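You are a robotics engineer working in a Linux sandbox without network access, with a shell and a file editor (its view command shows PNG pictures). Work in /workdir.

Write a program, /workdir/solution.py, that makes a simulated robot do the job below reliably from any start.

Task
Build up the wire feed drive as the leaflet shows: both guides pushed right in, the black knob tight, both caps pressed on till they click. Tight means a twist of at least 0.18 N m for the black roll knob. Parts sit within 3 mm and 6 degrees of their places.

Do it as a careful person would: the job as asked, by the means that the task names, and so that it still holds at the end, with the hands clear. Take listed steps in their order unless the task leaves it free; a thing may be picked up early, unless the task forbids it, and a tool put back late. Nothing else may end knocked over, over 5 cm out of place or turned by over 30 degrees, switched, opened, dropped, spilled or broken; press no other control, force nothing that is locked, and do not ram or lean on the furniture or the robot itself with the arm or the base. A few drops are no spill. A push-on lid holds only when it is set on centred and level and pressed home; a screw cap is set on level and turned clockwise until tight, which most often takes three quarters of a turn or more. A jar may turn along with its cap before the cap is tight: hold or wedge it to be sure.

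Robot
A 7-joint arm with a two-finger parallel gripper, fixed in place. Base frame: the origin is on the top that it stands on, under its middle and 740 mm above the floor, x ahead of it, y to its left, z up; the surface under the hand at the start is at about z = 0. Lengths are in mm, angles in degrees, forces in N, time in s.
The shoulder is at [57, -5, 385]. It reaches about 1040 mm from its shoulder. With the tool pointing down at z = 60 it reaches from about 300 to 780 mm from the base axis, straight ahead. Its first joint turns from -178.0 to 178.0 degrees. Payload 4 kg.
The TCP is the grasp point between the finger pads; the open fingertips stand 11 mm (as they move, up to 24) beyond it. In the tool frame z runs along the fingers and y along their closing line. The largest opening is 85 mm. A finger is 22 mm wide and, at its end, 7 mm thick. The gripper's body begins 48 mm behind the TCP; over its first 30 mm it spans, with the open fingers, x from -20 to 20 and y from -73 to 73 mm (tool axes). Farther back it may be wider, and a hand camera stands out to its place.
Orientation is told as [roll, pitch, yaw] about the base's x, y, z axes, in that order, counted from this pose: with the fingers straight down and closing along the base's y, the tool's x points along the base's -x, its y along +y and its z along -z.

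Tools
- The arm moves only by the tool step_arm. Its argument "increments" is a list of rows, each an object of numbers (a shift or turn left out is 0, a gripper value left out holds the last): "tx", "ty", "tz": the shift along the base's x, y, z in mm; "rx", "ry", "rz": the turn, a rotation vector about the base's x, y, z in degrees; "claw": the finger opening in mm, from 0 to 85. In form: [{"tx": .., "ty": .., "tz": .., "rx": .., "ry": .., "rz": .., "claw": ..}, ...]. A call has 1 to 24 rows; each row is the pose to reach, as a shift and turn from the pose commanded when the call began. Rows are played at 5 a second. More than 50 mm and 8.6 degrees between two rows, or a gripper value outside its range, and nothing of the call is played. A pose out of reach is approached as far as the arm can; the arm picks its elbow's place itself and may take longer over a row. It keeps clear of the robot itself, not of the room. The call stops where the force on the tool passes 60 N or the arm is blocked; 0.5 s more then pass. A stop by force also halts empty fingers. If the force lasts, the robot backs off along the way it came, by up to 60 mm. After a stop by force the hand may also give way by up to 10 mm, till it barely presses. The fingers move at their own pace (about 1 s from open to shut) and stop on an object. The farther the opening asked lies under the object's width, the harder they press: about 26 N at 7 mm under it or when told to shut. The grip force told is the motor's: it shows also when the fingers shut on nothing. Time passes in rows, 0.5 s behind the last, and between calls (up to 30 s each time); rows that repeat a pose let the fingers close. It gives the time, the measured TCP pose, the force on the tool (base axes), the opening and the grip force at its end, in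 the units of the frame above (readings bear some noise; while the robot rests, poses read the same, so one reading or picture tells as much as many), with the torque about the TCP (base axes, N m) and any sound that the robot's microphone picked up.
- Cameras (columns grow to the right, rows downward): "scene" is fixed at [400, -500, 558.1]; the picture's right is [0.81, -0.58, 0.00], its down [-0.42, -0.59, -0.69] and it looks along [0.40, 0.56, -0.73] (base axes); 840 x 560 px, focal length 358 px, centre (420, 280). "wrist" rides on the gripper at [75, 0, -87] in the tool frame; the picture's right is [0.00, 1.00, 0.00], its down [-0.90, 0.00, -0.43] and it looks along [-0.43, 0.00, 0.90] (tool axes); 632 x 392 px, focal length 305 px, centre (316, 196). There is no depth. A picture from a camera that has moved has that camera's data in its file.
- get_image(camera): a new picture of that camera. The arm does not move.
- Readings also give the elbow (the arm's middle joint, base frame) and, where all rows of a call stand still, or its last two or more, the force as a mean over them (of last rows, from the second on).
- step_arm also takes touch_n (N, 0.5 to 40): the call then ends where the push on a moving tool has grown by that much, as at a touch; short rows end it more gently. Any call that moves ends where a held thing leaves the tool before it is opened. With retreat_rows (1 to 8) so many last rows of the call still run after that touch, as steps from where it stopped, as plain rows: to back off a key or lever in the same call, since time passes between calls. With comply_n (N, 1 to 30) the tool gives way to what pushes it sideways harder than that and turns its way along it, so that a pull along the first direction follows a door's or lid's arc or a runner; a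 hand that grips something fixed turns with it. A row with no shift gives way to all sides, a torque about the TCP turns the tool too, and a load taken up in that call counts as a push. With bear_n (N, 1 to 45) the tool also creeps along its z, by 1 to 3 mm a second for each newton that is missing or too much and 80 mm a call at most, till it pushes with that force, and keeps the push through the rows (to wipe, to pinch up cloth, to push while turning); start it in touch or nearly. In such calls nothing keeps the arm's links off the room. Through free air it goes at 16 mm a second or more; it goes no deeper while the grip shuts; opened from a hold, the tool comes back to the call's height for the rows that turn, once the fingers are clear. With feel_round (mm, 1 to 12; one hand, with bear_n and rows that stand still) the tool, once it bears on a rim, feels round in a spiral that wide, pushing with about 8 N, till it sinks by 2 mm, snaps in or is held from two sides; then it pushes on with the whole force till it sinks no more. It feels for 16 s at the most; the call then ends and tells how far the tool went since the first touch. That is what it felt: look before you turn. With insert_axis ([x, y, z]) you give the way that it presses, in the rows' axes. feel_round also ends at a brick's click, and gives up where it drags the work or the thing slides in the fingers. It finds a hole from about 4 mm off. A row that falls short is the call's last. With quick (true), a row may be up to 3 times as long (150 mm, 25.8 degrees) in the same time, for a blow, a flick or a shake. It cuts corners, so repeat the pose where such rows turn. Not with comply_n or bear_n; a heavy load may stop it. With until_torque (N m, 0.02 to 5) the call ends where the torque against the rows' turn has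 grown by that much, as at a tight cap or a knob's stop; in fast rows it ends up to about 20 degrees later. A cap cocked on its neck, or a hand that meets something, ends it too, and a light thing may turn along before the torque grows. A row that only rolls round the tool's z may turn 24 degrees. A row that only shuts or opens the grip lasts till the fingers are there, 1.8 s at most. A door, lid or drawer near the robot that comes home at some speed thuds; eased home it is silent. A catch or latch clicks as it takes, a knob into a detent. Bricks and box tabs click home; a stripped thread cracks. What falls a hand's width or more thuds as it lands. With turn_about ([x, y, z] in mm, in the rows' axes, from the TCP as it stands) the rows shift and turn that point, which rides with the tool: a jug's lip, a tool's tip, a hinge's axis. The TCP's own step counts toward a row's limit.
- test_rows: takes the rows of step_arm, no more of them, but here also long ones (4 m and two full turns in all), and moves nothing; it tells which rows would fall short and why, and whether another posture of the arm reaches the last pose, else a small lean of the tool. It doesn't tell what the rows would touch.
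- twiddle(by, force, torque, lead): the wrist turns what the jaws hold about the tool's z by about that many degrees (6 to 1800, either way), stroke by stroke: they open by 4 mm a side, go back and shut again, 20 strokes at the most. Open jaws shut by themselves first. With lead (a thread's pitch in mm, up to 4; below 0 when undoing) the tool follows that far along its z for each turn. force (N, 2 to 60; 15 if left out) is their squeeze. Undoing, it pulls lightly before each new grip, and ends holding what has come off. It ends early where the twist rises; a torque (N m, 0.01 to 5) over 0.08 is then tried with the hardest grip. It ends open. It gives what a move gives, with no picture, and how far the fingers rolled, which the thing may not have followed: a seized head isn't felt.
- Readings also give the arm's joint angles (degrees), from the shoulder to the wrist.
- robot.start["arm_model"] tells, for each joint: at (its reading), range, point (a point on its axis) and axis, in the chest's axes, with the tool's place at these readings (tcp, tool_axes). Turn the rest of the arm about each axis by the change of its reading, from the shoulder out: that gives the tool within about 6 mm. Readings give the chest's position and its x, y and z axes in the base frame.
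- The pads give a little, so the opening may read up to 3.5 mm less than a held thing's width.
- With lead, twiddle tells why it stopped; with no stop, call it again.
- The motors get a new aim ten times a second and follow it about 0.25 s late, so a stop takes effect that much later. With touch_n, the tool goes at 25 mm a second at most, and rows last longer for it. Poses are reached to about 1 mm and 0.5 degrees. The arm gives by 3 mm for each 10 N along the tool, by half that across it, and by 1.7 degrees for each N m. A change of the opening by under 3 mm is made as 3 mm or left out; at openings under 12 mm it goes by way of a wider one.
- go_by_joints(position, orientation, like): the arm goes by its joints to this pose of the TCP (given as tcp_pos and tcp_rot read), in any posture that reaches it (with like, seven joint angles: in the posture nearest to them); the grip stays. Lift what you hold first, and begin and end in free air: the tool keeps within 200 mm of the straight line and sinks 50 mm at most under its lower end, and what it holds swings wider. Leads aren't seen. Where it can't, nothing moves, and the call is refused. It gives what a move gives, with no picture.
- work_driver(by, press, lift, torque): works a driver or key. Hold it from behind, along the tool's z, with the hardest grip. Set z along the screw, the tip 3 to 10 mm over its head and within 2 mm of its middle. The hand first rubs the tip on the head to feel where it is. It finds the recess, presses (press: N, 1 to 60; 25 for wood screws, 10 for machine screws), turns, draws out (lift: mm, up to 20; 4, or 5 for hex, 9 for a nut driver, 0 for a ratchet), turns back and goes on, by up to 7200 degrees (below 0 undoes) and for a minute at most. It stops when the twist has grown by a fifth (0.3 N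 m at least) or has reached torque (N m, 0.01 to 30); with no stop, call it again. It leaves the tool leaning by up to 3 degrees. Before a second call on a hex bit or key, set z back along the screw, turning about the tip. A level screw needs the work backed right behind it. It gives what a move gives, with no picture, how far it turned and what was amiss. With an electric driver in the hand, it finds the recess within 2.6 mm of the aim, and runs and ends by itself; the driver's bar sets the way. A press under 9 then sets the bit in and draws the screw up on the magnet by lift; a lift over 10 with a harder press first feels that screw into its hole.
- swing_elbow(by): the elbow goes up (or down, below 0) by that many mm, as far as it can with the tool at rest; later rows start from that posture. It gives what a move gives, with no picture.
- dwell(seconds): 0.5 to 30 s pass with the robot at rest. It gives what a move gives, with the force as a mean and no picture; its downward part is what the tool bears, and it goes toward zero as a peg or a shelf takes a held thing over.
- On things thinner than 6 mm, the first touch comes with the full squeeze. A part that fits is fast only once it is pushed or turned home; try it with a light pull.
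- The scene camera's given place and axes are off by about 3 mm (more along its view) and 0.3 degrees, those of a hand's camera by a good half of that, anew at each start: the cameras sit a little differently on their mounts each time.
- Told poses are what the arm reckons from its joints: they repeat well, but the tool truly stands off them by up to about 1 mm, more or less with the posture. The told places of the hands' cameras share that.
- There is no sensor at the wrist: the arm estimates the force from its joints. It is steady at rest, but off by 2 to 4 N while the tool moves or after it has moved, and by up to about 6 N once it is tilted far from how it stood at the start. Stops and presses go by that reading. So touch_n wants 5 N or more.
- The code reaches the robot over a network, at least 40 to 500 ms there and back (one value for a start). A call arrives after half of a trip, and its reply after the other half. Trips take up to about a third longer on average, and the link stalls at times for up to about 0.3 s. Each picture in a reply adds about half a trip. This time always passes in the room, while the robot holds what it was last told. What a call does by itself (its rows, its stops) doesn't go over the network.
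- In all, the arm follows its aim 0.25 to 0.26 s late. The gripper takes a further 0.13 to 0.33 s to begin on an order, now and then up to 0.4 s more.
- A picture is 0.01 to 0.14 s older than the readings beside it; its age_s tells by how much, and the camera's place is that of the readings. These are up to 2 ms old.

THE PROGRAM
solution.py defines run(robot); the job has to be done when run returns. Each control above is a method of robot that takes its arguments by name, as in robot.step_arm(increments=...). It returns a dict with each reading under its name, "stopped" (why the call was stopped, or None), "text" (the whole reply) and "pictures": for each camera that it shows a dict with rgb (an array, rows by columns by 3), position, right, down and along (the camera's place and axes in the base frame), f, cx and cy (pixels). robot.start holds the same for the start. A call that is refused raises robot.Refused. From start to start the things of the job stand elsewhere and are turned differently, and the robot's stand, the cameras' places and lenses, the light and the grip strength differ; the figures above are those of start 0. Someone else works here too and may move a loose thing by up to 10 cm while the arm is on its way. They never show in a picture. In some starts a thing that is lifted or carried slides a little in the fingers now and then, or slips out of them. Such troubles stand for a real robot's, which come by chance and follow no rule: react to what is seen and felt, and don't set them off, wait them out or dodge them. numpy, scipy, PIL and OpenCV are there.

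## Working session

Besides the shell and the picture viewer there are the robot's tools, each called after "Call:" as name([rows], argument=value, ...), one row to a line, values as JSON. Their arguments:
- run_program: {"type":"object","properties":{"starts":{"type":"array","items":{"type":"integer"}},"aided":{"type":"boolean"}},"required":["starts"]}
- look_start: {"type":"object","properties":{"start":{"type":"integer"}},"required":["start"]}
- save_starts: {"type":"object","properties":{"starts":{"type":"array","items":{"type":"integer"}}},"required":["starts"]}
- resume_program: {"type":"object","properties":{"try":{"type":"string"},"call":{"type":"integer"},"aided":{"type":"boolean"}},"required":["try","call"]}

Start 0 reads:
clock: 0.0
tcp_pos: [492.4, 67.0, 304.0]
tcp_rot: [0.0, 0.0, 0.0]
force: [0.0, 0.0, 0.0]
moment: [0.0, 0.0, 0.0]
grip_width: 85.1
grip_force: 0.0
joint angles: [-28.2, 35.8, -59.0, 95.6, 32.8, 67.7, 141.0]
elbow: [268.7, -121.1, 728.8]
chest position: [0.0, 0.0, 384.9]
chest axes: [[1.0, 0.0, 0.0], [0.0, 1.0, 0.0], [0.0, 0.0, 1.0]]
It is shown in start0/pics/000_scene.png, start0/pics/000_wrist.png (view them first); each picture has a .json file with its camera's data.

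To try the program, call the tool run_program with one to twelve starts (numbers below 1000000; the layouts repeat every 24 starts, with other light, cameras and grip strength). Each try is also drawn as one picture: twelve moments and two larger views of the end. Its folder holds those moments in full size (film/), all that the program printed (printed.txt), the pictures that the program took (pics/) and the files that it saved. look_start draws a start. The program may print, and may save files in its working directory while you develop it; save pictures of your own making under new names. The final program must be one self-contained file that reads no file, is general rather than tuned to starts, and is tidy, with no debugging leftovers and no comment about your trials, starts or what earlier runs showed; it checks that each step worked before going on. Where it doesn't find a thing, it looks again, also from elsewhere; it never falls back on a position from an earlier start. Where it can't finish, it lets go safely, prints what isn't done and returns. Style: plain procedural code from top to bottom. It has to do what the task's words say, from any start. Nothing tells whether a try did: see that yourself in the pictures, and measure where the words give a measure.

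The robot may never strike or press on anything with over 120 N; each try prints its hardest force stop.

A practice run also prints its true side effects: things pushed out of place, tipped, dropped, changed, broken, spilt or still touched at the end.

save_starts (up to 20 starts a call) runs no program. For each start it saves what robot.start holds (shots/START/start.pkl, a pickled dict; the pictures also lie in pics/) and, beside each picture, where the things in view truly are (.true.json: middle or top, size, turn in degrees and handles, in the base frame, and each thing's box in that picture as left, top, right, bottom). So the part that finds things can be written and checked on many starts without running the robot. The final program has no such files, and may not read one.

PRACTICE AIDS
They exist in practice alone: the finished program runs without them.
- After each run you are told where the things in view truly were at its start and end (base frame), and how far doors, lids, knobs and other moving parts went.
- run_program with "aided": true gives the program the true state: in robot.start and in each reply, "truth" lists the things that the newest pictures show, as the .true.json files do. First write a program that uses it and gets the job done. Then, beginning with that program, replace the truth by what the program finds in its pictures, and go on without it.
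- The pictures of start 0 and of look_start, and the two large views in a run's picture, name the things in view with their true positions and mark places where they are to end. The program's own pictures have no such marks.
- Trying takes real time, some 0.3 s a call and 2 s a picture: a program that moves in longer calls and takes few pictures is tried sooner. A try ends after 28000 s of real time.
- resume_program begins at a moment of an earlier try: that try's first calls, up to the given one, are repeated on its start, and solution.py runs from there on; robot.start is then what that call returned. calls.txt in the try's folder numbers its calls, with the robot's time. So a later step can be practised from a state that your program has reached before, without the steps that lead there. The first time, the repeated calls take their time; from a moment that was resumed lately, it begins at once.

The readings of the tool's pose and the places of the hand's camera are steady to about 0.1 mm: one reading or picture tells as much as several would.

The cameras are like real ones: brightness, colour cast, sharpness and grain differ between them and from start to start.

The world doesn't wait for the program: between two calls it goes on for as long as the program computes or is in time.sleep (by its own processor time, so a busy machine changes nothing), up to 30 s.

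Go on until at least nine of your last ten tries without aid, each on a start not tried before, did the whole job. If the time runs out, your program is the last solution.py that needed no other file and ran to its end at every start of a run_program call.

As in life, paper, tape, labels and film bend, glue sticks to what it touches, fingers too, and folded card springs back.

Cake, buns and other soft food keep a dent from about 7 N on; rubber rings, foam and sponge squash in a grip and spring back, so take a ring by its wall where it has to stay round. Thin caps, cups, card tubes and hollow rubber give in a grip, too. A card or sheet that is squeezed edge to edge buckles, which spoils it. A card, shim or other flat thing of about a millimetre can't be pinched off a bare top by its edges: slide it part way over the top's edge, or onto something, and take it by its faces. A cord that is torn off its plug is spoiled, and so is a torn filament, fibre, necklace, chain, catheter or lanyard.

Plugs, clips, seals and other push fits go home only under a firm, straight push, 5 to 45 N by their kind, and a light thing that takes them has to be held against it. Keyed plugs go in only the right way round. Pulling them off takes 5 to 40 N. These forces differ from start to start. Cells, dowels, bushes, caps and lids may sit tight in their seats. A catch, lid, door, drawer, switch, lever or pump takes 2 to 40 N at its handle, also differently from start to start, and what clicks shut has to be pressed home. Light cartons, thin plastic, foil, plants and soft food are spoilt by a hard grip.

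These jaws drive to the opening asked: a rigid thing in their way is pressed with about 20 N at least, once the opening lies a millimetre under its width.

```bash
cd /workdir; ls -laR . | head -50; cat start0/pics/*.json
```

```text
.:
total 16
drwxr-xr-x  4 agent agent 4096 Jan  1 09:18 .
drwxr-xr-x 22 root  root  4096 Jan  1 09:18 ..
drwxr-xr-x  2 agent agent 4096 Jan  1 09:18 pics
drwxr-xr-x  3 agent agent 4096 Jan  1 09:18 start0

./pics:
total 8
drwxr-xr-x 2 agent agent 4096 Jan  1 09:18 .
drwxr-xr-x 4 agent agent 4096 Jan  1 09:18 ..

./start0:
total 12
drwxr-xr-x 3 agent agent 4096 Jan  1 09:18 .
drwxr-xr-x 4 agent agent 4096 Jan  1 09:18 ..
drwxr-xr-x 2 agent agent 4096 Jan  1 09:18 pics

./start0/pics:
total 1132
drwxr-xr-x 2 agent agent   4096 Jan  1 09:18 .
drwxr-xr-x 3 agent agent   4096 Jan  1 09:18 ..
-rw-r--r-- 1 agent agent    196 Jan  1  1970 000_scene.json
-rw-r--r-- 1 agent agent 804895 Jan  1  1970 000_scene.png
-rw-r--r-- 1 agent agent    189 Jan  1  1970 000_wrist.json
-rw-r--r-- 1 agent agent 335447 Jan  1  1970 000_wrist.png
{"position": [400.0, -500.0, 558.1], "right": [0.8148, -0.5798, 0.0], "down": [-0.4206, -0.5911, -0.6883], "along": [0.3991, 0.5608, -0.7254], "f": 357.9, "cx": 420.0, "cy": 280.0, "age_s": 0.083}{"position": [418.1, 68.1, 391.4], "right": [-0.0016, 1.0, 0.0004], "down": [0.9031, 0.0013, 0.4295], "along": [0.4295, 0.001, -0.9031], "f": 304.8, "cx": 316.0, "cy": 196.0, "age_s": 0.03}
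```

View /workdir/start0/pics/000_scene.png

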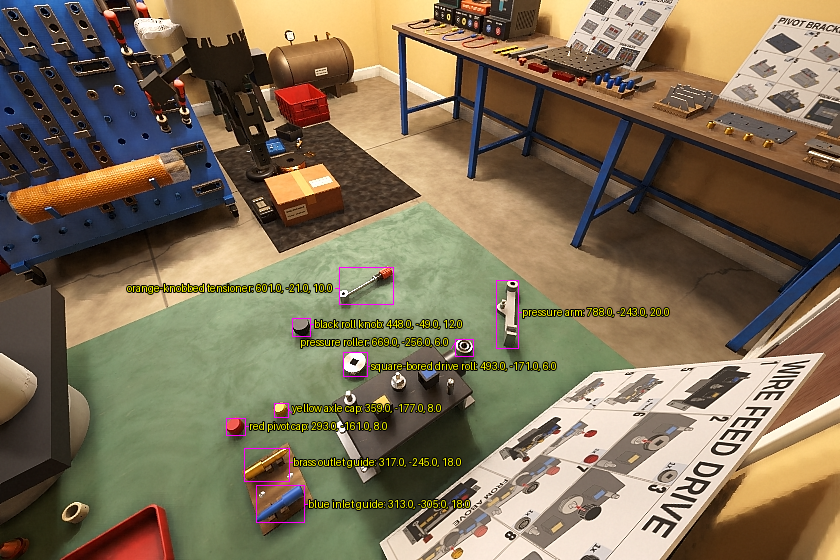

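View /workdir/start0/pics/000_wrist.png

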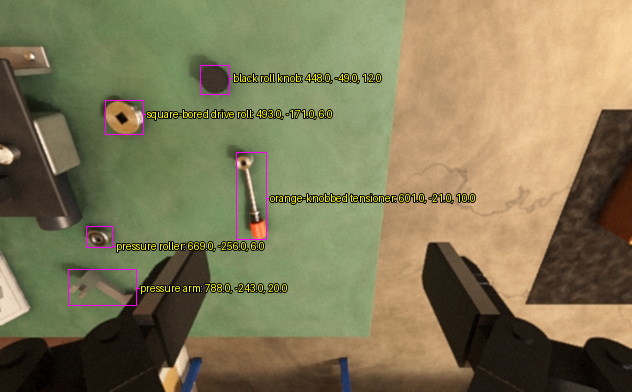

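Call:
save_starts(starts=[0,1,2,3,4,5,6,7,8,9,10,11,12,13,14,15,16,17,18,19])

```text
shots/0: start.pkl, pics/000_scene.true.json, pics/000_wrist.true.json
shots/1: start.pkl, pics/000_scene.true.json, pics/000_wrist.true.json
shots/2: start.pkl, pics/000_scene.true.json, pics/000_wrist.true.json
shots/3: start.pkl, pics/000_scene.true.json, pics/000_wrist.true.json
shots/4: start.pkl, pics/000_scene.true.json, pics/000_wrist.true.json
shots/5: start.pkl, pics/000_scene.true.json, pics/000_wrist.true.json
shots/6: start.pkl, pics/000_scene.true.json, pics/000_wrist.true.json
shots/7: start.pkl, pics/000_scene.true.json, pics/000_wrist.true.json
shots/8: start.pkl, pics/000_scene.true.json, pics/000_wrist.true.json
shots/9: start.pkl, pics/000_scene.true.json, pics/000_wrist.true.json
shots/10: start.pkl, pics/000_scene.true.json, pics/000_wrist.true.json
shots/11: start.pkl, pics/000_scene.true.json, pics/000_wrist.true.json
shots/12: start.pkl, pics/000_scene.true.json, pics/000_wrist.true.json
shots/13: start.pkl, pics/000_scene.true.json, pics/000_wrist.true.json
shots/14: start.pkl, pics/000_scene.true.json, pics/000_wrist.true.json
shots/15: start.pkl, pics/000_scene.true.json, pics/000_wrist.true.json
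shots/16: start.pkl, pics/000_scene.true.json, pics/000_wrist.true.json
shots/17: start.pkl, pics/000_scene.true.json, pics/000_wrist.true.json
shots/18: start.pkl, pics/000_scene.true.json, pics/000_wrist.true.json
shots/19: start.pkl, pics/000_scene.true.json, pics/000_wrist.true.json
```

```bash
cd /workdir; nproc; free -g; python3 -c "import cv2, scipy, numpy; print(cv2.__version__, scipy.__version__, numpy.__version__)"; python3 --version; pip list 2>/dev/null
```

```text
2
               total        used        free      shared  buff/cache   available
Mem:               3           0           3           0           0           3
Swap:              0           0           0
4.12.0 1.16.1 2.3.5
Python 3.13.15
```

Call:
save_starts(starts=[20,21,22,23])

```text
shots/20: start.pkl, pics/000_scene.true.json, pics/000_wrist.true.json
shots/21: start.pkl, pics/000_scene.true.json, pics/000_wrist.true.json
shots/22: start.pkl, pics/000_scene.true.json, pics/000_wrist.true.json
shots/23: start.pkl, pics/000_scene.true.json, pics/000_wrist.true.json
```

```bash
cd /workdir; ls -R shots/0; cat shots/0/pics/000_scene.true.json; echo; cat shots/0/pics/000_wrist.true.json; python3 -c "
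import pickle
s=pickle.load(open('shots/0/start.pkl','rb'))
for k,v in s.items():
    if k!='pictures': print(k,v)
for k,v in s['pictures'].items(): print(k,{a:(b if a!='rgb' else b.shape) for a,b in v.items()})
"
```

```text
shots/0:
pics
start.pkl

shots/0/pics:
000_scene.json
000_scene.png
000_scene.true.json
000_wrist.json
000_wrist.png
000_wrist.true.json
{"time_s": 0.0, "things": [{"name": "square-bored drive roll", "centre": [493.0, -171.0, 6.0], "size": [40.0, 40.0, 12.0], "yaw": 29.0, "tilt": 0, "foot_top_z": [0.0, 12.0], "box": [343, 352, 367, 376]}, {"name": "pressure arm", "centre": [788.0, -243.0, 20.0], "size": [149.0, 37.0, 39.0], "yaw": -138.0, "tilt": 0, "foot_top_z": [0.0, 39.0], "box": [496, 280, 518, 348]}, {"name": "pressure roller", "centre": [669.0, -256.0, 6.0], "size": [30.0, 30.0, 12.0], "yaw": -135.0, "tilt": 0, "foot_top_z": [0.0, 12.0], "box": [455, 339, 473, 356]}, {"name": "blue inlet guide", "centre": [313.0, -305.0, 18.0], "size": [15.0, 15.0, 60.0], "yaw": 90.0, "tilt": 90, "foot_top_z": [11.0, 26.0], "box": [256, 485, 304, 522]}, {"name": "brass outlet guide", "centre": [317.0, -245.0, 18.0], "size": [15.0, 15.0, 60.0], "yaw": -90.0, "tilt": 90, "foot_top_z": [11.0, 26.0], "box": [244, 448, 289, 481]}, {"name": "orange-knobbed tensioner", "centre": [601.0, -21.0, 10.0], "size": [20.0, 125.0, 20.0], "yaw": -85.0, "tilt": 0, "foot_top_z": [0.0, 20.0], "box": [339, 267, 393, 304]}, {"name": "black roll knob", "centre": [448.0, -49.0, 12.0], "size": [30.0, 30.0, 24.0], "yaw": 57.0, "tilt": 0, "foot_top_z": [0.0, 24.0], "box": [292, 318, 310, 336]}, {"name": "red pivot cap", "centre": [293.0, -161.0, 8.0], "size": [22.0, 22.0, 16.0], "yaw": 146.0, "tilt": 0, "foot_top_z": [0.0, 16.0], "box": [226, 418, 245, 435]}, {"name": "yellow axle cap",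 "centre": [359.0, -177.0, 8.0], "size": [18.0, 18.0, 16.0], "yaw": -61.0, "tilt": 0, "foot_top_z": [0.0, 16.0], "box": [274, 403, 288, 417]}]}
{"time_s": 0.0, "things": [{"name": "square-bored drive roll", "centre": [493.0, -171.0, 6.0], "size": [40.0, 40.0, 12.0], "yaw": 29.0, "tilt": 0, "foot_top_z": [0.0, 12.0], "box": [105, 100, 143, 134]}, {"name": "pressure arm", "centre": [788.0, -243.0, 20.0], "size": [149.0, 37.0, 39.0], "yaw": -138.0, "tilt": 0, "foot_top_z": [0.0, 39.0], "box": [68, 269, 136, 305]}, {"name": "pressure roller", "centre": [669.0, -256.0, 6.0], "size": [30.0, 30.0, 12.0], "yaw": -135.0, "tilt": 0, "foot_top_z": [0.0, 12.0], "box": [86, 226, 112, 247]}, {"name": "blue inlet guide", "centre": [313.0, -305.0, 18.0], "size": [15.0, 15.0, 60.0], "yaw": 90.0, "tilt": 90, "foot_top_z": [11.0, 26.0]}, {"name": "brass outlet guide", "centre": [317.0, -245.0, 18.0], "size": [15.0, 15.0, 60.0], "yaw": -90.0, "tilt": 90, "foot_top_z": [11.0, 26.0]}, {"name": "orange-knobbed tensioner", "centre": [601.0, -21.0, 10.0], "size": [20.0, 125.0, 20.0], "yaw": -85.0, "tilt": 0, "foot_top_z": [0.0, 20.0], "box": [236, 152, 266, 239]}, {"name": "black roll knob", "centre": [448.0, -49.0, 12.0], "size": [30.0, 30.0, 24.0], "yaw": 57.0, "tilt": 0, "foot_top_z": [0.0, 24.0], "box": [200, 65, 229, 94]}, {"name": "red pivot cap", "centre": [293.0, -161.0, 8.0], "size": [22.0, 22.0, 16.0], "yaw": 146.0, "tilt": 0, "foot_top_z": [0.0, 16.0]}, {"name": "yellow axle cap", "centre": [359.0, -177.0, 8.0], "size": [18.0, 18.0, 16.0], "yaw": -61.0, "tilt": 0, "foot_top_z": [0.0, 16.0]}]}stopped None
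text clock: 0.0
tcp_pos: [492.4, 67.0, 304.0]
tcp_rot: [0.0, 0.0, 0.0]
force: [0.0, 0.0, 0.0]
moment: [0.0, 0.0, 0.0]
grip_width: 85.1
grip_force: 0.0
joint angles: [-28.2, 35.8, -59.0, 95.6, 32.8, 67.7, 141.0]
elbow: [268.7, -121.1, 728.8]
chest position: [0.0, 0.0, 384.9]
chest axes: [[1.0, 0.0, 0.0], [0.0, 1.0, 0.0], [0.0, 0.0, 1.0]]
clock 0.0
tcp_pos [492.4, 67.0, 304.0]
tcp_rot [0.0, 0.0, 0.0]
force [0.0, 0.0, 0.0]
moment [0.0, 0.0, 0.0]
grip_width 85.1
grip_force 0.0
joint angles [-28.2, 35.8, -59.0, 95.6, 32.8, 67.7, 141.0]
elbow [268.7, -121.1, 728.8]
chest position [0.0, 0.0, 384.9]
chest axes [[1.0, 0.0, 0.0], [0.0, 1.0, 0.0], [0.0, 0.0, 1.0]]
arm_model {'at': [-28.15, 35.76, -58.96, 95.61, 32.79, 67.68, 141.02], 'range': [[-175.0, 175.0], [-126.0, 126.0], [-175.0, 175.0], [2.0, 145.0], [-175.0, 175.0], [-117.0, 117.0], [-175.0, 175.0]], 'point': [[60.0, 0.0, -128.3], [57.5, -4.7, 0.0], [162.9, -68.4, 170.7], [268.9, -121.4, 344.7], [416.4, 5.0, 268.8], [492.5, 66.8, 228.6], [492.5, 66.9, 61.2]], 'axis': [[0.0, 0.0, 1.0], [0.4718, 0.8817, 0.0], [-0.5153, 0.2758, -0.8114], [-0.3697, 0.7827, 0.5008], [-0.7191, -0.5823, 0.3793], [-0.6295, 0.777, -0.0004], [-0.0007, 0.0, 1.0]], 'slides': [False, False, False, False, False, False, False], 'tcp': [492.6, 66.9, -80.9], 'tool_axes': [[-1.0, -0.0005, -0.0007], [-0.0005, 1.0, 0.0], [0.0007, 0.0, -1.0]]}
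scene {'position': array([ 400. , -500. ,  558.1]), 'right': array([ 0.8148, -0.5798,  0.    ]), 'down': array([-0.4206, -0.5911, -0.6883]), 'along': array([ 0.3991,  0.5608, -0.7254]), 'f': 357.9, 'cx': 420.0, 'cy': 280.0, 'age_s': 0.083, 'rgb': (560, 840, 3)}
wrist {'position': array([418.1,  68.1, 391.4]), 'right': array([-1.6e-03,  1.0e+00,  4.0e-04]), 'down': array([0.9031, 0.0013, 0.4295]), 'along': array([ 0.4295,  0.001 , -0.9031]), 'f': 304.8, 'cx': 316.0, 'cy': 196.0, 'age_s': 0.03, 'rgb': (392, 632, 3)}
```

```bash
cd /workdir; cat > mont.py <<'E'
import sys
from PIL import Image
def mont(files,cols,out,scale=1.0):
    ims=[Image.open(f).convert('RGB') for f in files]
    ims=[i.resize((int(i.width*scale),int(i.height*scale)),Image.LANCZOS) for i in ims]
    w=max(i.width for i in ims);h=max(i.height for i in ims)
    rows=(len(ims)+cols-1)//cols
    M=Image.new('RGB',(w*cols,h*rows))
    for k,i in enumerate(ims): M.paste(i,((k%cols)*w,(k//cols)*h))
    M.save(out)
if __name__=='__main__':
    mont(sys.argv[4:],int(sys.argv[1]),sys.argv[3],float(sys.argv[2]))
E
mkdir -p v
for g in 0 1 2 3; do python3 mont.py 2 1 v/s$g.png $(for i in 0 1 2 3 4 5; do echo shots/$((g*6+i))/pics/000_scene.png; done); done
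```

```text
(no output)
```

View /workdir/v/s0.png

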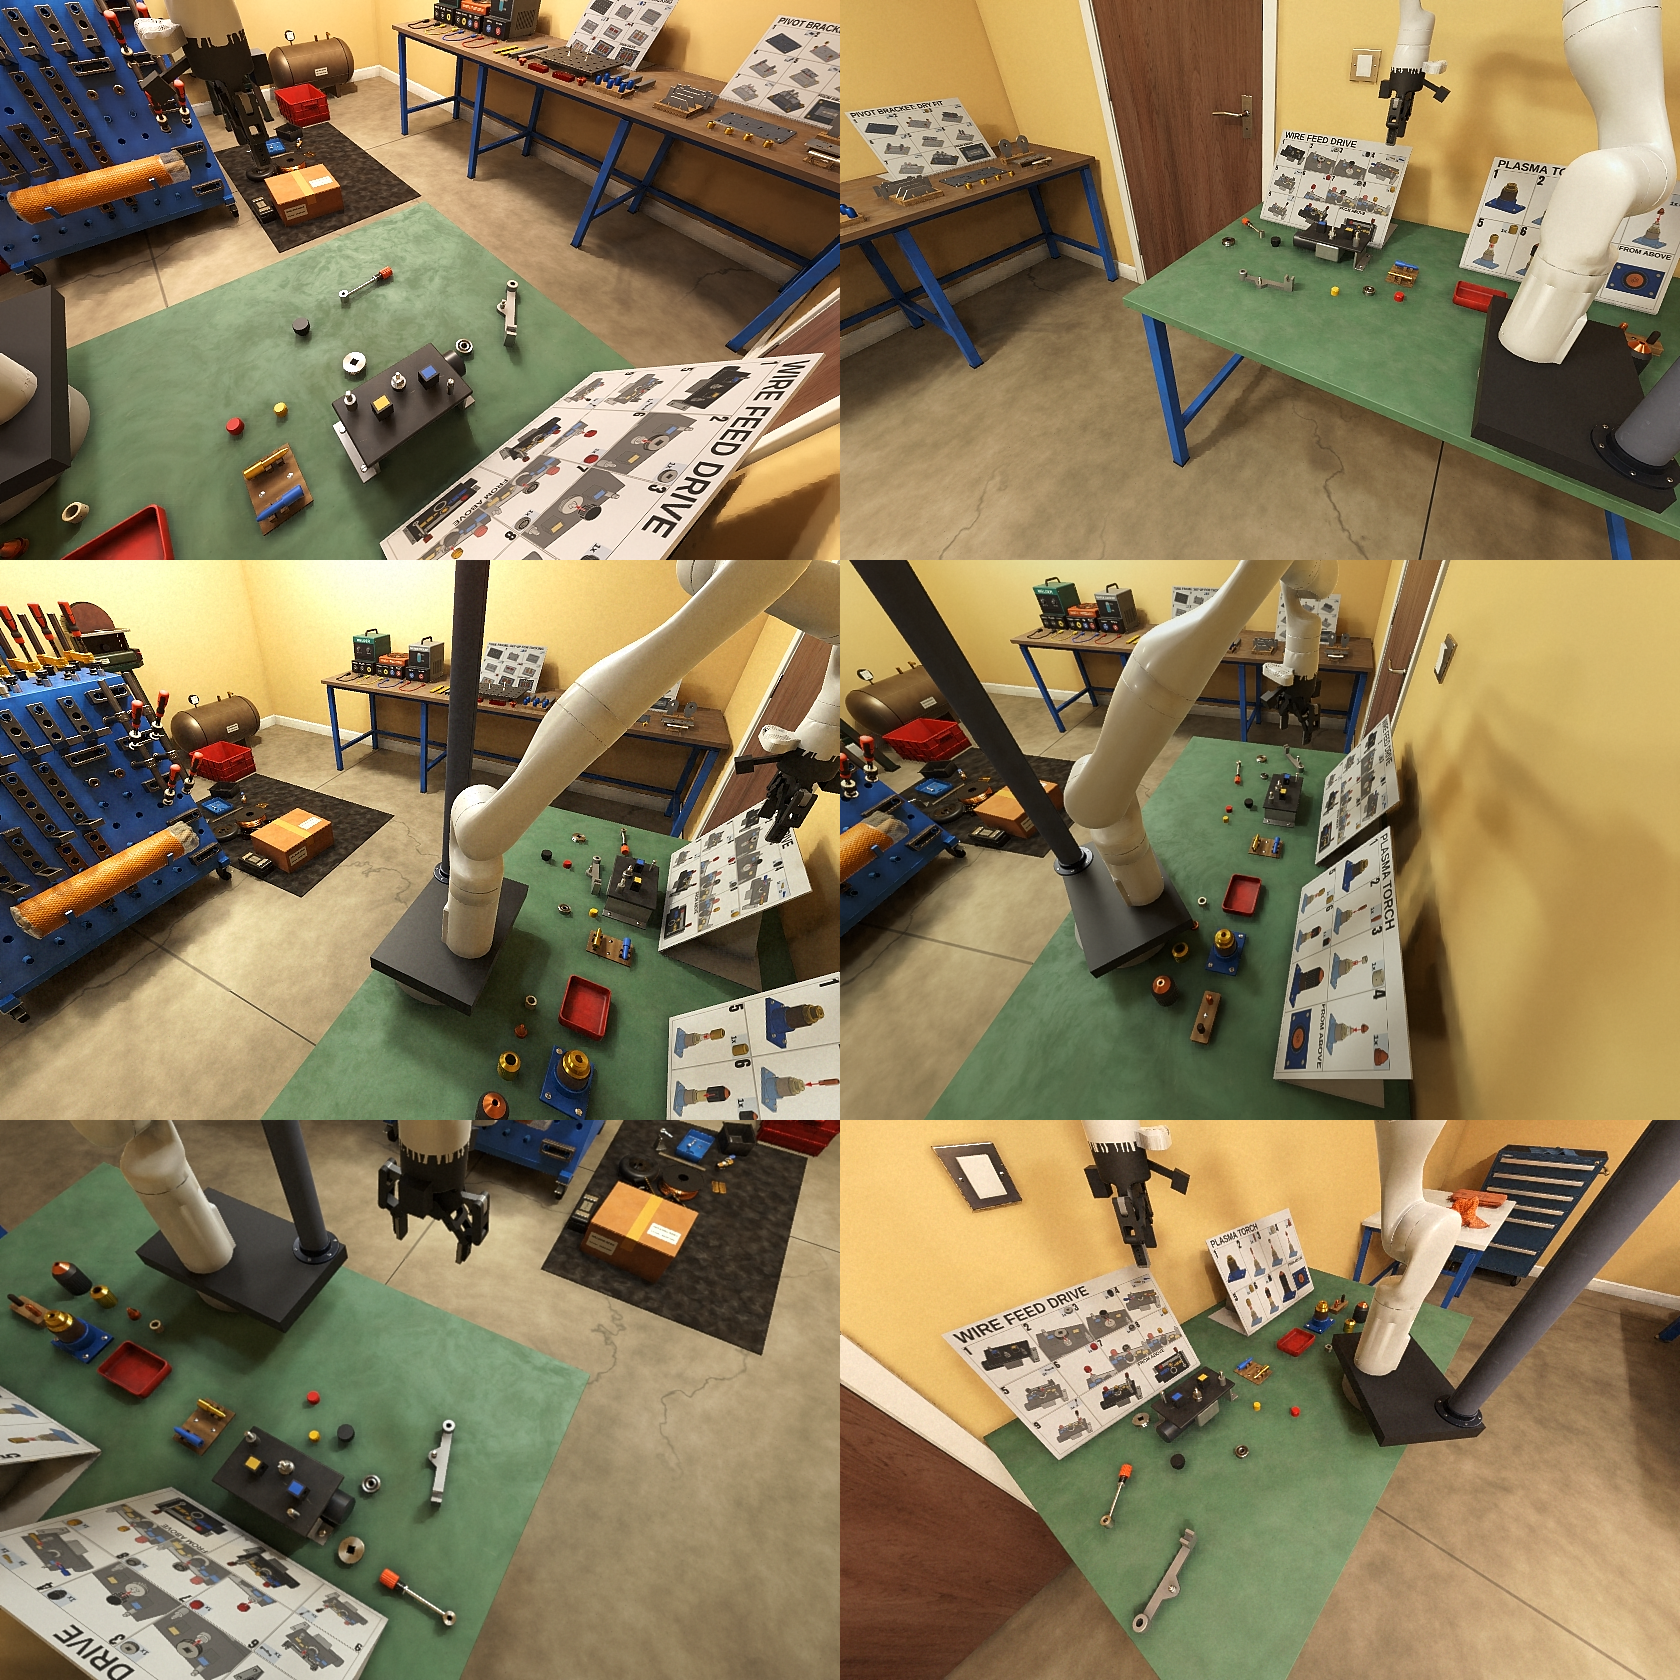

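View /workdir/v/s1.png

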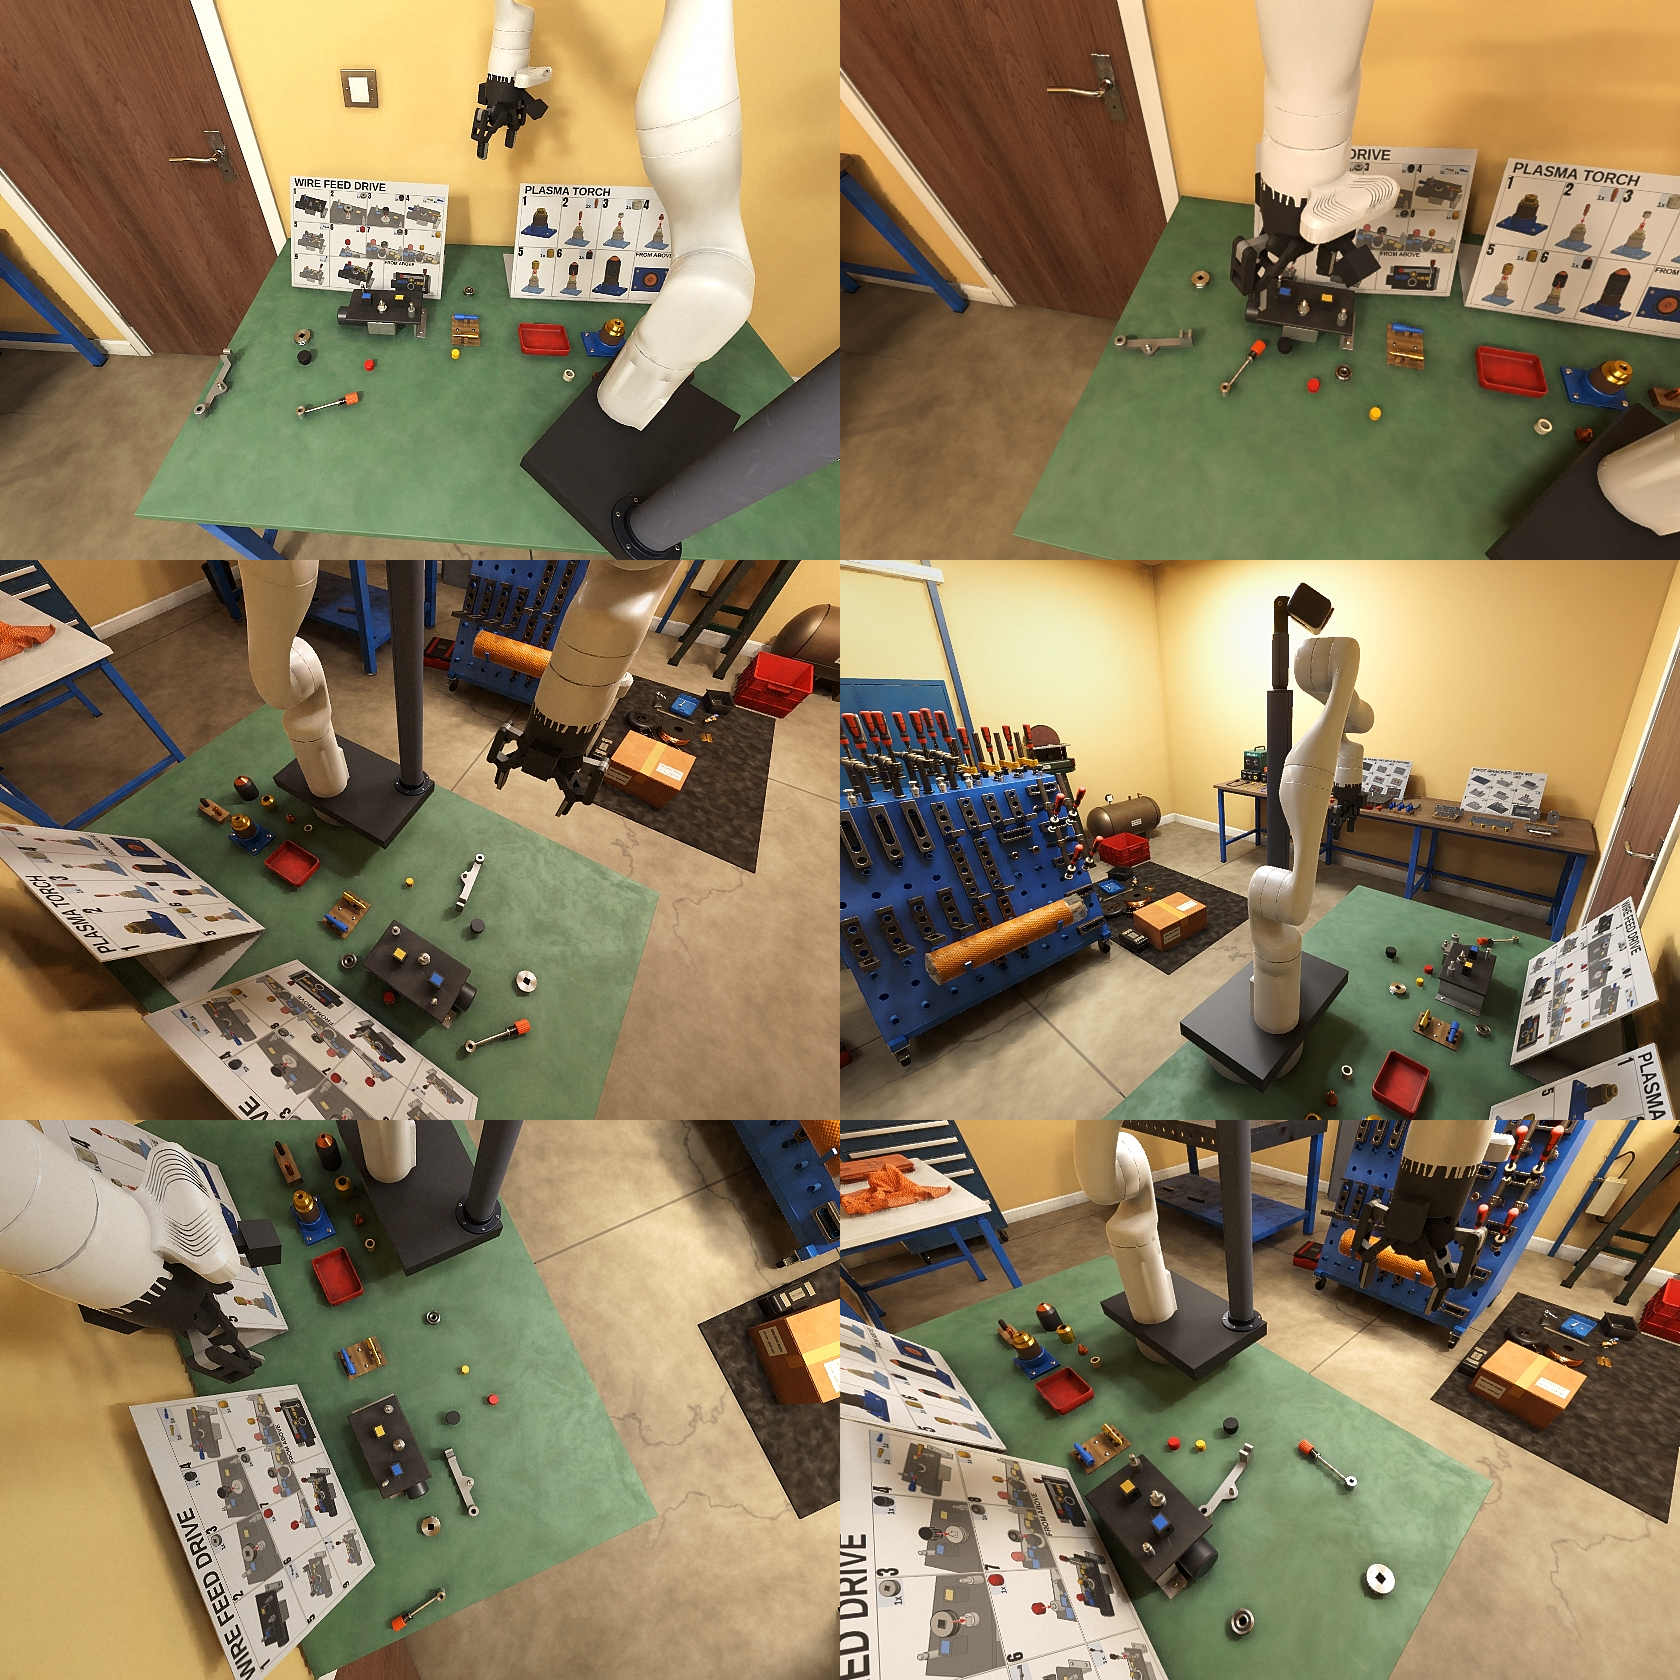

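```bash
cd /workdir; python3 -c "
import pickle,json,numpy as np
for i in range(24):
    s=pickle.load(open(f'shots/{i}/start.pkl','rb'))
    print(i,s['tcp_pos'],s['tcp_rot'],s['chest position'],s['joint angles'],'scene',s['pictures']['scene']['position'],s['pictures']['scene']['f'],'wf',s['pictures']['wrist']['f'],s['pictures']['wrist']['rgb'].shape, s['pictures']['scene']['rgb'].shape)
    T=json.load(open(f'shots/{i}/pics/000_scene.true.json'))['things']
    print('   ',' | '.join('%s %d %d %d y%d'%(t['name'].split()[-2][:5]+t['name'].split()[-1][:4],*t['centre'],t['yaw']) for t in T))
"
```

```text
0 [492.4, 67.0, 304.0] [0.0, 0.0, 0.0] [0.0, 0.0, 384.9] [-28.2, 35.8, -59.0, 95.6, 32.8, 67.7, 141.0] scene [ 400.  -500.   558.1] 357.9 wf 304.8 (392, 632, 3) (560, 840, 3)
    driveroll 493 -171 6 y29 | pressarm 788 -243 20 y-138 | pressroll 669 -256 6 y-135 | inletguid 313 -305 18 y90 | outleguid 317 -245 18 y-90 | orangtens 601 -21 10 y-85 | rollknob 448 -49 12 y57 | pivotcap 293 -161 8 y146 | axlecap 359 -177 8 y-61
1 [414.6, -351.4, 331.1] [0.0, 0.0, 0.0] [-0.0, 0.0, 384.6] [-42.1, 29.1, 4.5, 81.7, -2.3, 69.3, -133.2] scene [220.2 649.7 557.8] 384.9 wf 304.8 (392, 632, 3) (560, 840, 3)Traceback (most recent call last):
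  File "<string>", line 7, in <module>
    print('   ',' | '.join('%s %d %d %d y%d'%(t['name'].split()[-2][:5]+t['name'].split()[-1][:4],*t['centre'],t['yaw']) for t in T))
                ~~~~~~~~~~^^^^^^^^^^^^^^^^^^^^^^^^^^^^^^^^^^^^^^^^^^^^^^^^^^^^^^^^^^^^^^^^^^^^^^^^^^^^^^^^^^^^^^^^^^^^^^^^^^^^^^^^^^
  File "<string>", line 7, in <genexpr>
    print('   ',' | '.join('%s %d %d %d y%d'%(t['name'].split()[-2][:5]+t['name'].split()[-1][:4],*t['centre'],t['yaw']) for t in T))
                                                                                                               ~^^^^^^^
KeyError: 'yaw'
```

Call:
look_start(start=5)

```text
clock: 0.0
tcp_pos: [539.1, -66.9, 358.4]
tcp_rot: [0.0, 0.0, 0.0]
force: [0.0, 0.0, 0.0]
moment: [0.0, 0.0, 0.0]
grip_width: 85.1
grip_force: 0.2
joint angles: [20.6, 30.6, 47.1, 82.9, -22.5, 76.3, -152.2]
elbow: [266.9, 70.0, 744.9]
chest position: [0.2, 0.1, 384.8]
chest axes: [[1.0, -0.0002, 0.0], [0.0002, 1.0, 0.0], [0.0, 0.0, 1.0]]
pictures: runs/003_start5/pics/000_scene.png, runs/003_start5/pics/000_wrist.png
```

```bash
cd /workdir; python3 -c "
import pickle,json,numpy as np
for i in range(24):
    s=pickle.load(open(f'shots/{i}/start.pkl','rb'))
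    print(i,s['tcp_pos'],s['tcp_rot'],'scene',s['pictures']['scene']['position'],s['pictures']['scene']['f'],'wf',s['pictures']['wrist']['f'])
    T=json.load(open(f'shots/{i}/pics/000_scene.true.json'))['things']
    print('   ',' | '.join('%s %s y%s'%(t['name'].split()[-2][:5]+t['name'].split()[-1][:4],' '.join('%d'%c for c in t.get('centre',[0,0,0])),t.get('yaw')) for t in T))
"; cat shots/1/pics/000_scene.true.json
```

```text
0 [492.4, 67.0, 304.0] [0.0, 0.0, 0.0] scene [ 400.  -500.   558.1] 357.9 wf 304.8
    driveroll 493 -171 6 y29.0 | pressarm 788 -243 20 y-138.0 | pressroll 669 -256 6 y-135.0 | inletguid 313 -305 18 y90.0 | outleguid 317 -245 18 y-90.0 | orangtens 601 -21 10 y-85.0 | rollknob 448 -49 12 y57.0 | pivotcap 293 -161 8 y146.0 | axlecap 359 -177 8 y-61.0
1 [414.6, -351.4, 331.1] [0.0, 0.0, 0.0] scene [220.2 649.7 557.8] 384.9 wf 304.8
    driveroll 817 -197 6 y43.0 | pressarm 611 -54 20 y-174.0 | pressroll 371 -156 6 y84.0 | inletguid 313 -305 18 y90.0 | outleguid 317 -245 18 y-90.0 | orangtens 797 -311 10 y-121.0 | rollknob 687 -257 12 y-48.0 | pivotcap 299 -167 8 y-169.0 | axlecap 442 -111 8 y24.0 | driveleaf 610 -489 133 y179.0 | switcrock 600 -636 453 yNone | redtray 130 -250 12 y-180.0
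2 [498.4, 332.7, 328.9] [0.0, -0.1, 0.2] scene [ 220. -500.  718.] 387.7 wf 304.8
    driveroll 180 624 6 y-113.0 | pressarm 248 456 20 y-82.0 | pressroll 208 284 6 y178.0 | inletguid 355 213 18 y-180.0 | outleguid 295 217 18 y0.0 | orangtens 307 670 10 y-171.0 | rollknob 114 475 12 y-132.0 | pivotcap 177 469 8 y-23.0 | axlecap 274 305 8 y-47.0 | driveleaf 527 460 133 y-93.0
3 [536.4, 86.4, 309.5] [0.0, 0.0, 0.0] scene [  50. -500.  718.] 323.7 wf 304.8
    driveroll 661 426 6 y-55.0 | pressarm 763 343 20 y80.0 | pressroll 606 322 6 y98.0 | inletguid 437 6 18 y135.0 | outleguid 397 51 18 y-45.0 | orangtens 534 393 10 y148.0 | rollknob 472 215 12 y-101.0 | pivotcap 405 230 8 y-114.0 | axlecap 372 193 8 y156.0 | driveleaf 712 -23 133 y-135.0 | switcrock 874 -25 453 yNone | redtray 269 -85 12 y-135.0
4 [-4.3, 445.2, 285.3] [0.0, 0.0, 0.0] scene [400. 650. 718.] 427.9 wf 304.8
    driveroll 376 513 6 y107.0 | pressarm 183 566 20 y18.0 | pressroll 272 485 6 y-33.0 | inletguid 355 163 18 y-180.0 | outleguid 295 167 18 y0.0 | orangtens 385 637 10 y178.0 | rollknob 217 401 12 y121.0 | pivotcap 186 307 8 y128.0 | axlecap 247 353 8 y3.0
5 [539.1, -66.9, 358.4] [0.0, 0.0, 0.0] scene [400. 500. 558.] 283.1 wf 304.8
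    driveroll 638 37 6 y114.0 | pressarm 531 391 20 y-121.0 | pressroll 399 156 6 y177.0 | inletguid 366 -136 18 y135.0 | outleguid 327 -91 18 y-45.0 | orangtens 653 228 10 y173.0 | rollknob 538 169 12 y-131.0 | pivotcap 256 55 8 y52.0 | axlecap 351 25 8 y-40.0 | switcrock 803 -167 453 yNone | driveleaf 717 -87 133 y-136.0
6 [527.1, -140.0, 387.0] [0.0, 0.0, -0.1] scene [ 50. 500. 718.] 366.1 wf 304.8
    driveroll 664 346 6 y-65.0 | pressarm 660 545 20 y-45.0 | pressroll 503 -77 6 y-74.0 | inletguid 437 6 18 y135.0 | outleguid 397 51 18 y-45.0 | orangtens 463 394 10 y157.0 | rollknob 599 373 12 y-104.0 | pivotcap 488 271 8 y172.0 | axlecap 381 101 8 y71.0 | switcrock 874 -25 453 yNone | torchleaf 335 -363 133 y-135.0 | driveleaf 757 69 133 y-138.0
7 [452.3, 301.5, 350.0] [0.0, 0.0, 0.0] scene [220. 500. 718.] 420.7 wf 304.8
    driveroll 785 280 6 y7.0 | pressarm 684 437 20 y-121.0 | pressroll 439 169 6 y-120.0 | inletguid 437 6 18 y135.0 | outleguid 397 51 18 y-45.0 | orangtens 550 319 10 y-158.0 | rollknob 542 228 12 y81.0 | pivotcap 449 231 8 y124.0 | axlecap 349 174 8 y58.0
8 [50.4, 457.0, 348.1] [0.0, 0.0, 0.0] scene [400. 500. 718.] 334.2 wf 304.8
    driveroll 187 606 6 y92.0 | pressarm 59 402 20 y9.0 | pressroll 350 287 6 y-144.0 | inletguid 305 213 18 y-180.0 | outleguid 245 217 18 y0.0 | orangtens 304 599 10 y51.0 | rollknob 144 473 12 y-63.0 | pivotcap 360 396 8 y-150.0 | axlecap 136 291 8 y-122.0
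9 [-26.0, 459.0, 352.1] [0.0, 0.0, 0.1] scene [ 400. -500.  718.] 380.4 wf 304.8
    driveroll 209 338 6 y164.0 | pressarm 274 590 20 y-89.0 | pressroll 407 321 6 y-60.0 | inletguid 355 263 18 y-180.0 | outleguid 295 267 18 y0.0 | orangtens 390 725 10 y130.0 | rollknob 146 467 12 y-55.0 | pivotcap 253 461 8 y-49.0 | axlecap 248 396 8 y144.0
10 [357.3, 316.4, 370.7] [0.1, 0.0, 0.0] scene [220. 500. 718.] 331.9 wf 304.8
    driveroll 287 705 6 y62.0 | pressarm 183 647 20 y-92.0 | pressroll 95 299 6 y-68.0 | inletguid 305 313 18 y-180.0 | outleguid 245 317 18 y0.0 | orangtens 378 846 10 y-81.0 | rollknob 149 517 12 y15.0 | pivotcap 54 517 8 y-1.0 | axlecap 82 433 8 y-175.0 | driveleaf 523 520 133 y-90.0 | redtray 250 130 12 y-90.0
11 [-28.3, 498.5, 316.7] [0.0, 0.0, 0.0] scene [400. 650. 558.] 351.2 wf 304.8
    driveroll 169 672 6 y-5.0 | pressarm 214 408 20 y-168.0 | pressroll 343 564 6 y143.0 | inletguid 355 163 18 y-180.0 | outleguid 295 167 18 y0.0 | orangtens 65 503 10 y175.0 | rollknob 124 314 12 y104.0 | pivotcap 225 261 8 y-29.0 | axlecap 193 302 8 y-166.0
12 [538.3, 75.3, 374.6] [0.0, 0.0, 0.0] scene [ 50. 650. 718.] 324.6 wf 304.8
    driveroll 373 623 6 y33.0 | pressarm 276 517 20 y0.0 | pressroll 191 372 6 y59.0 | inletguid 355 163 18 y-180.0 | outleguid 295 167 18 y0.0 | orangtens 200 647 10 y151.0 | rollknob 139 301 12 y99.0 | pivotcap 243 356 8 y139.0 | axlecap 219 182 8 y50.0 | torchleaf 544 -170 133 y-90.0 | switcrock 685 450 453 yNone | driveleaf 556 402 133 y-92.0 | redtray 300 -20 12 y-90.0
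13 [170.3, 427.2, 326.9] [0.0, 0.0, 0.0] scene [220. 650. 718.] 421.9 wf 304.8
    driveroll 270 530 6 y-166.0 | pressarm 189 629 20 y10.0 | pressroll 399 153 6 y-162.0 | inletguid 355 213 18 y-180.0 | outleguid 295 217 18 y0.0 | orangtens 375 655 10 y5.0 | rollknob 204 543 12 y-37.0 | pivotcap 279 413 8 y-123.0 | axlecap 254 296 8 y-166.0 | driveleaf 537 543 133 y-91.0
14 [540.5, 56.6, 287.1] [0.0, 0.0, -0.1] scene [  50.  -650.   558.1] 386.9 wf 304.8
    driveroll 537 -62 6 y172.0 | pressarm 634 230 20 y117.0 | pressroll 479 -134 6 y-22.0 | inletguid 331 -171 18 y135.0 | outleguid 291 -126 18 y-45.0 | orangtens 332 160 10 y97.0 | rollknob 451 94 12 y-1.0 | pivotcap 269 18 8 y61.0 | axlecap 354 39 8 y-55.0 | driveleaf 632 -180 133 y-135.0 | switcrock 768 -202 453 yNone
15 [334.2, -315.6, 387.7] [0.1, 0.0, 0.1] scene [ 220. -500.  558.] 343.8 wf 304.8
    driveroll 511 -430 6 y94.0 | pressarm 391 -112 20 y-20.0 | pressroll 280 -394 6 y-140.0 | inletguid 213 -355 18 y90.0 | outleguid 217 -295 18 y-90.0 | orangtens 664 -336 10 y115.0 | rollknob 417 -231 12 y-119.0 | pivotcap 332 -187 8 y-127.0 | axlecap 256 -241 8 y-85.0 | driveleaf 420 -574 133 y-180.0
16 [87.9, 446.0, 282.3] [-0.1, 0.1, 0.1] scene [220. 650. 558.] 385.4 wf 304.8
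    driveroll 249 341 6 y39.0 | pressarm 210 577 20 y2.0 | pressroll 96 347 6 y-85.0 | inletguid 355 213 18 y-180.0 | outleguid 295 217 18 y0.0 | orangtens 383 686 10 y-36.0 | rollknob 269 413 12 y-32.0 | pivotcap 210 259 8 y167.0 | axlecap 121 289 8 y-28.0
17 [12.4, 459.4, 353.2] [-0.1, 0.0, 0.0] scene [400. 650. 718.] 315.8 wf 304.8
    driveroll 191 415 6 y-19.0 | pressarm 156 706 20 y-25.0 | pressroll 347 313 6 y-89.0 | inletguid 305 263 18 y-180.0 | outleguid 245 267 18 y0.0 | orangtens 15 496 10 y158.0 | rollknob 173 510 12 y-95.0 | pivotcap 149 251 8 y116.0 | axlecap 184 346 8 y144.0
18 [316.9, 333.5, 370.4] [0.0, 0.0, 0.1] scene [220. 650. 718.] 364.9 wf 304.8
    driveroll 76 497 6 y-76.0 | pressarm 119 672 20 y0.0 | pressroll 208 531 6 y102.0 | inletguid 305 213 18 y-180.0 | outleguid 245 217 18 y0.0 | orangtens 177 373 10 y-49.0 | rollknob 60 553 12 y172.0 | pivotcap 76 374 8 y-133.0 | axlecap 182 230 8 y141.0 | driveleaf 462 496 133 y-82.0
19 [-76.2, 452.9, 359.1] [0.0, 0.0, 0.0] scene [ 50. 650. 718.] 304.5 wf 304.8
    driveroll 39 502 6 y-8.0 | pressarm 142 501 20 y101.0 | pressroll 195 285 6 y-96.0 | inletguid 305 213 18 y-180.0 | outleguid 245 217 18 y0.0 | orangtens 306 692 10 y-58.0 | rollknob 103 376 12 y-150.0 | pivotcap 198 370 8 y85.0 | axlecap 135 317 8 y-65.0
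20 [387.7, 381.0, 322.5] [0.0, 0.0, 0.1] scene [220. 650. 718.] 426.7 wf 304.8
    driveroll 210 410 6 y-91.0 | pressarm 138 513 20 y-93.0 | pressroll 376 347 6 y83.0 | inletguid 305 163 18 y-180.0 | outleguid 245 167 18 y0.0 | orangtens 283 556 10 y125.0 | rollknob 39 430 12 y59.0 | pivotcap 86 351 8 y45.0 | axlecap 149 273 8 y-53.0 | driveleaf 514 337 133 y-90.0
21 [476.9, 234.1, 291.9] [0.0, 0.0, 0.1] scene [220. 500. 718.] 307.2 wf 304.8
    driveroll 316 757 6 y-104.0 | pressarm 248 593 20 y-84.0 | pressroll 184 651 6 y166.0 | inletguid 355 363 18 y-180.0 | outleguid 295 367 18 y0.0 | orangtens 157 761 10 y-126.0 | rollknob 230 452 12 y127.0 | pivotcap 150 532 8 y-12.0 | axlecap 208 355 8 y73.0 | torchleaf 544 30 133 y-90.0 | redtray 300 180 12 y-90.0 | driveleaf 514 538 133 y-86.0 | swirlring 205 140 8 y-90.0 | torchnozz 205 75 13 y-90.0 | retaicap 205 0 19 y90.0
22 [540.5, -57.7, 359.9] [0.0, 0.0, 0.0] scene [220.  650.  718.1] 338.8 wf 304.8
    driveroll 518 -84 6 y-88.0 | pressarm 513 362 20 y-99.0 | pressroll 675 239 6 y-46.0 | inletguid 437 -65 18 y135.0 | outleguid 397 -20 18 y-45.0 | orangtens 725 309 10 y1.0 | rollknob 595 210 12 y28.0 | pivotcap 523 141 8 y-59.0 | axlecap 435 208 8 y-110.0 | driveleaf 738 -73 133 y-135.0 | switcrock 874 -96 453 yNone
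23 [365.9, -224.7, 287.4] [0.0, 0.0, -0.1] scene [220. 650. 718.] 386.0 wf 304.8
    driveroll 445 145 6 y-124.0 | pressarm 638 250 20 y180.0 | pressroll 364 114 6 y48.0 | inletguid 366 -65 18 y135.0 | outleguid 327 -20 18 y-45.0 | orangtens 468 343 10 y-9.0 | rollknob 504 188 12 y95.0 | pivotcap 394 202 8 y-146.0 | axlecap 384 20 8 y-65.0 | torchleaf 264 -434 133 y-135.0 | redtray 198 -156 12 y-135.0 | driveleaf 660 -43 133 y-138.0
{"time_s": 0.0, "things": [{"name": "square-bored drive roll", "centre": [817.0, -197.0, 6.0], "size": [40.0, 40.0, 12.0], "yaw": 43.0, "tilt": 0, "foot_top_z": [0.0, 12.0], "box": [382, 237, 395, 247]}, {"name": "pressure arm", "centre": [611.0, -54.0, 20.0], "size": [149.0, 37.0, 39.0], "yaw": -174.0, "tilt": 0, "foot_top_z": [0.0, 39.0], "box": [399, 269, 455, 293]}, {"name": "pressure roller", "centre": [371.0, -156.0, 6.0], "size": [30.0, 30.0, 12.0], "yaw": 84.0, "tilt": 0, "foot_top_z": [0.0, 12.0], "box": [522, 286, 535, 296]}, {"name": "blue inlet guide", "centre": [313.0, -305.0, 18.0], "size": [15.0, 15.0, 60.0], "yaw": 90.0, "tilt": 90, "foot_top_z": [11.0, 26.0], "box": [555, 260, 579, 270]}, {"name": "brass outlet guide", "centre": [317.0, -245.0, 18.0], "size": [15.0, 15.0, 60.0], "yaw": -90.0, "tilt": 90, "foot_top_z": [11.0, 26.0], "box": [548, 272, 573, 282]}, {"name": "orange-knobbed tensioner", "centre": [797.0, -311.0, 10.0], "size": [20.0, 125.0, 20.0], "yaw": -121.0, "tilt": 0, "foot_top_z": [0.0, 20.0], "box": [402, 218, 425, 238]}, {"name": "black roll knob", "centre": [687.0, -257.0, 12.0], "size": [30.0, 30.0, 24.0], "yaw": -48.0, "tilt": 0, "foot_top_z": [0.0, 24.0], "box": [431, 236, 441, 247]}, {"name": "red pivot cap", "centre": [299.0, -167.0, 8.0], "size": [22.0, 22.0, 16.0], "yaw": -169.0, "tilt": 0, "foot_top_z":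 [0.0, 16.0], "box": [554, 292, 564, 302]}, {"name": "yellow axle cap", "centre": [442.0, -111.0, 8.0], "size": [18.0, 18.0, 16.0], "yaw": 24.0, "tilt": 0, "foot_top_z": [0.0, 16.0], "box": [491, 287, 499, 296]}, {"name": "feed drive leaflet", "centre": [610.0, -489.0, 133.0], "size": [420.0, 193.0, 265.0], "yaw": 179.0, "tilt": 0, "foot_top_z": [0.0, 265.0], "box": [420, 129, 573, 250]}, {"name": "light switch rocker", "centre": [600.0, -636.0, 453.0], "handles": [[600.0, -636.0, 433.0]], "moves": "turns", "axis": [-1.0, 0.0, 0.0], "pivot": [600.0, -637.0, 453.0], "now": 7.0, "shut_open": [-7.0, 7.0], "box": [516, 55, 533, 77]}, {"name": "red tray", "centre": [130.0, -250.0, 12.0], "size": [110.0, 80.0, 24.0], "yaw": -180.0, "tilt": 0, "foot_top_z": [0.0, 24.0], "box": [612, 281, 668, 313]}]}
```

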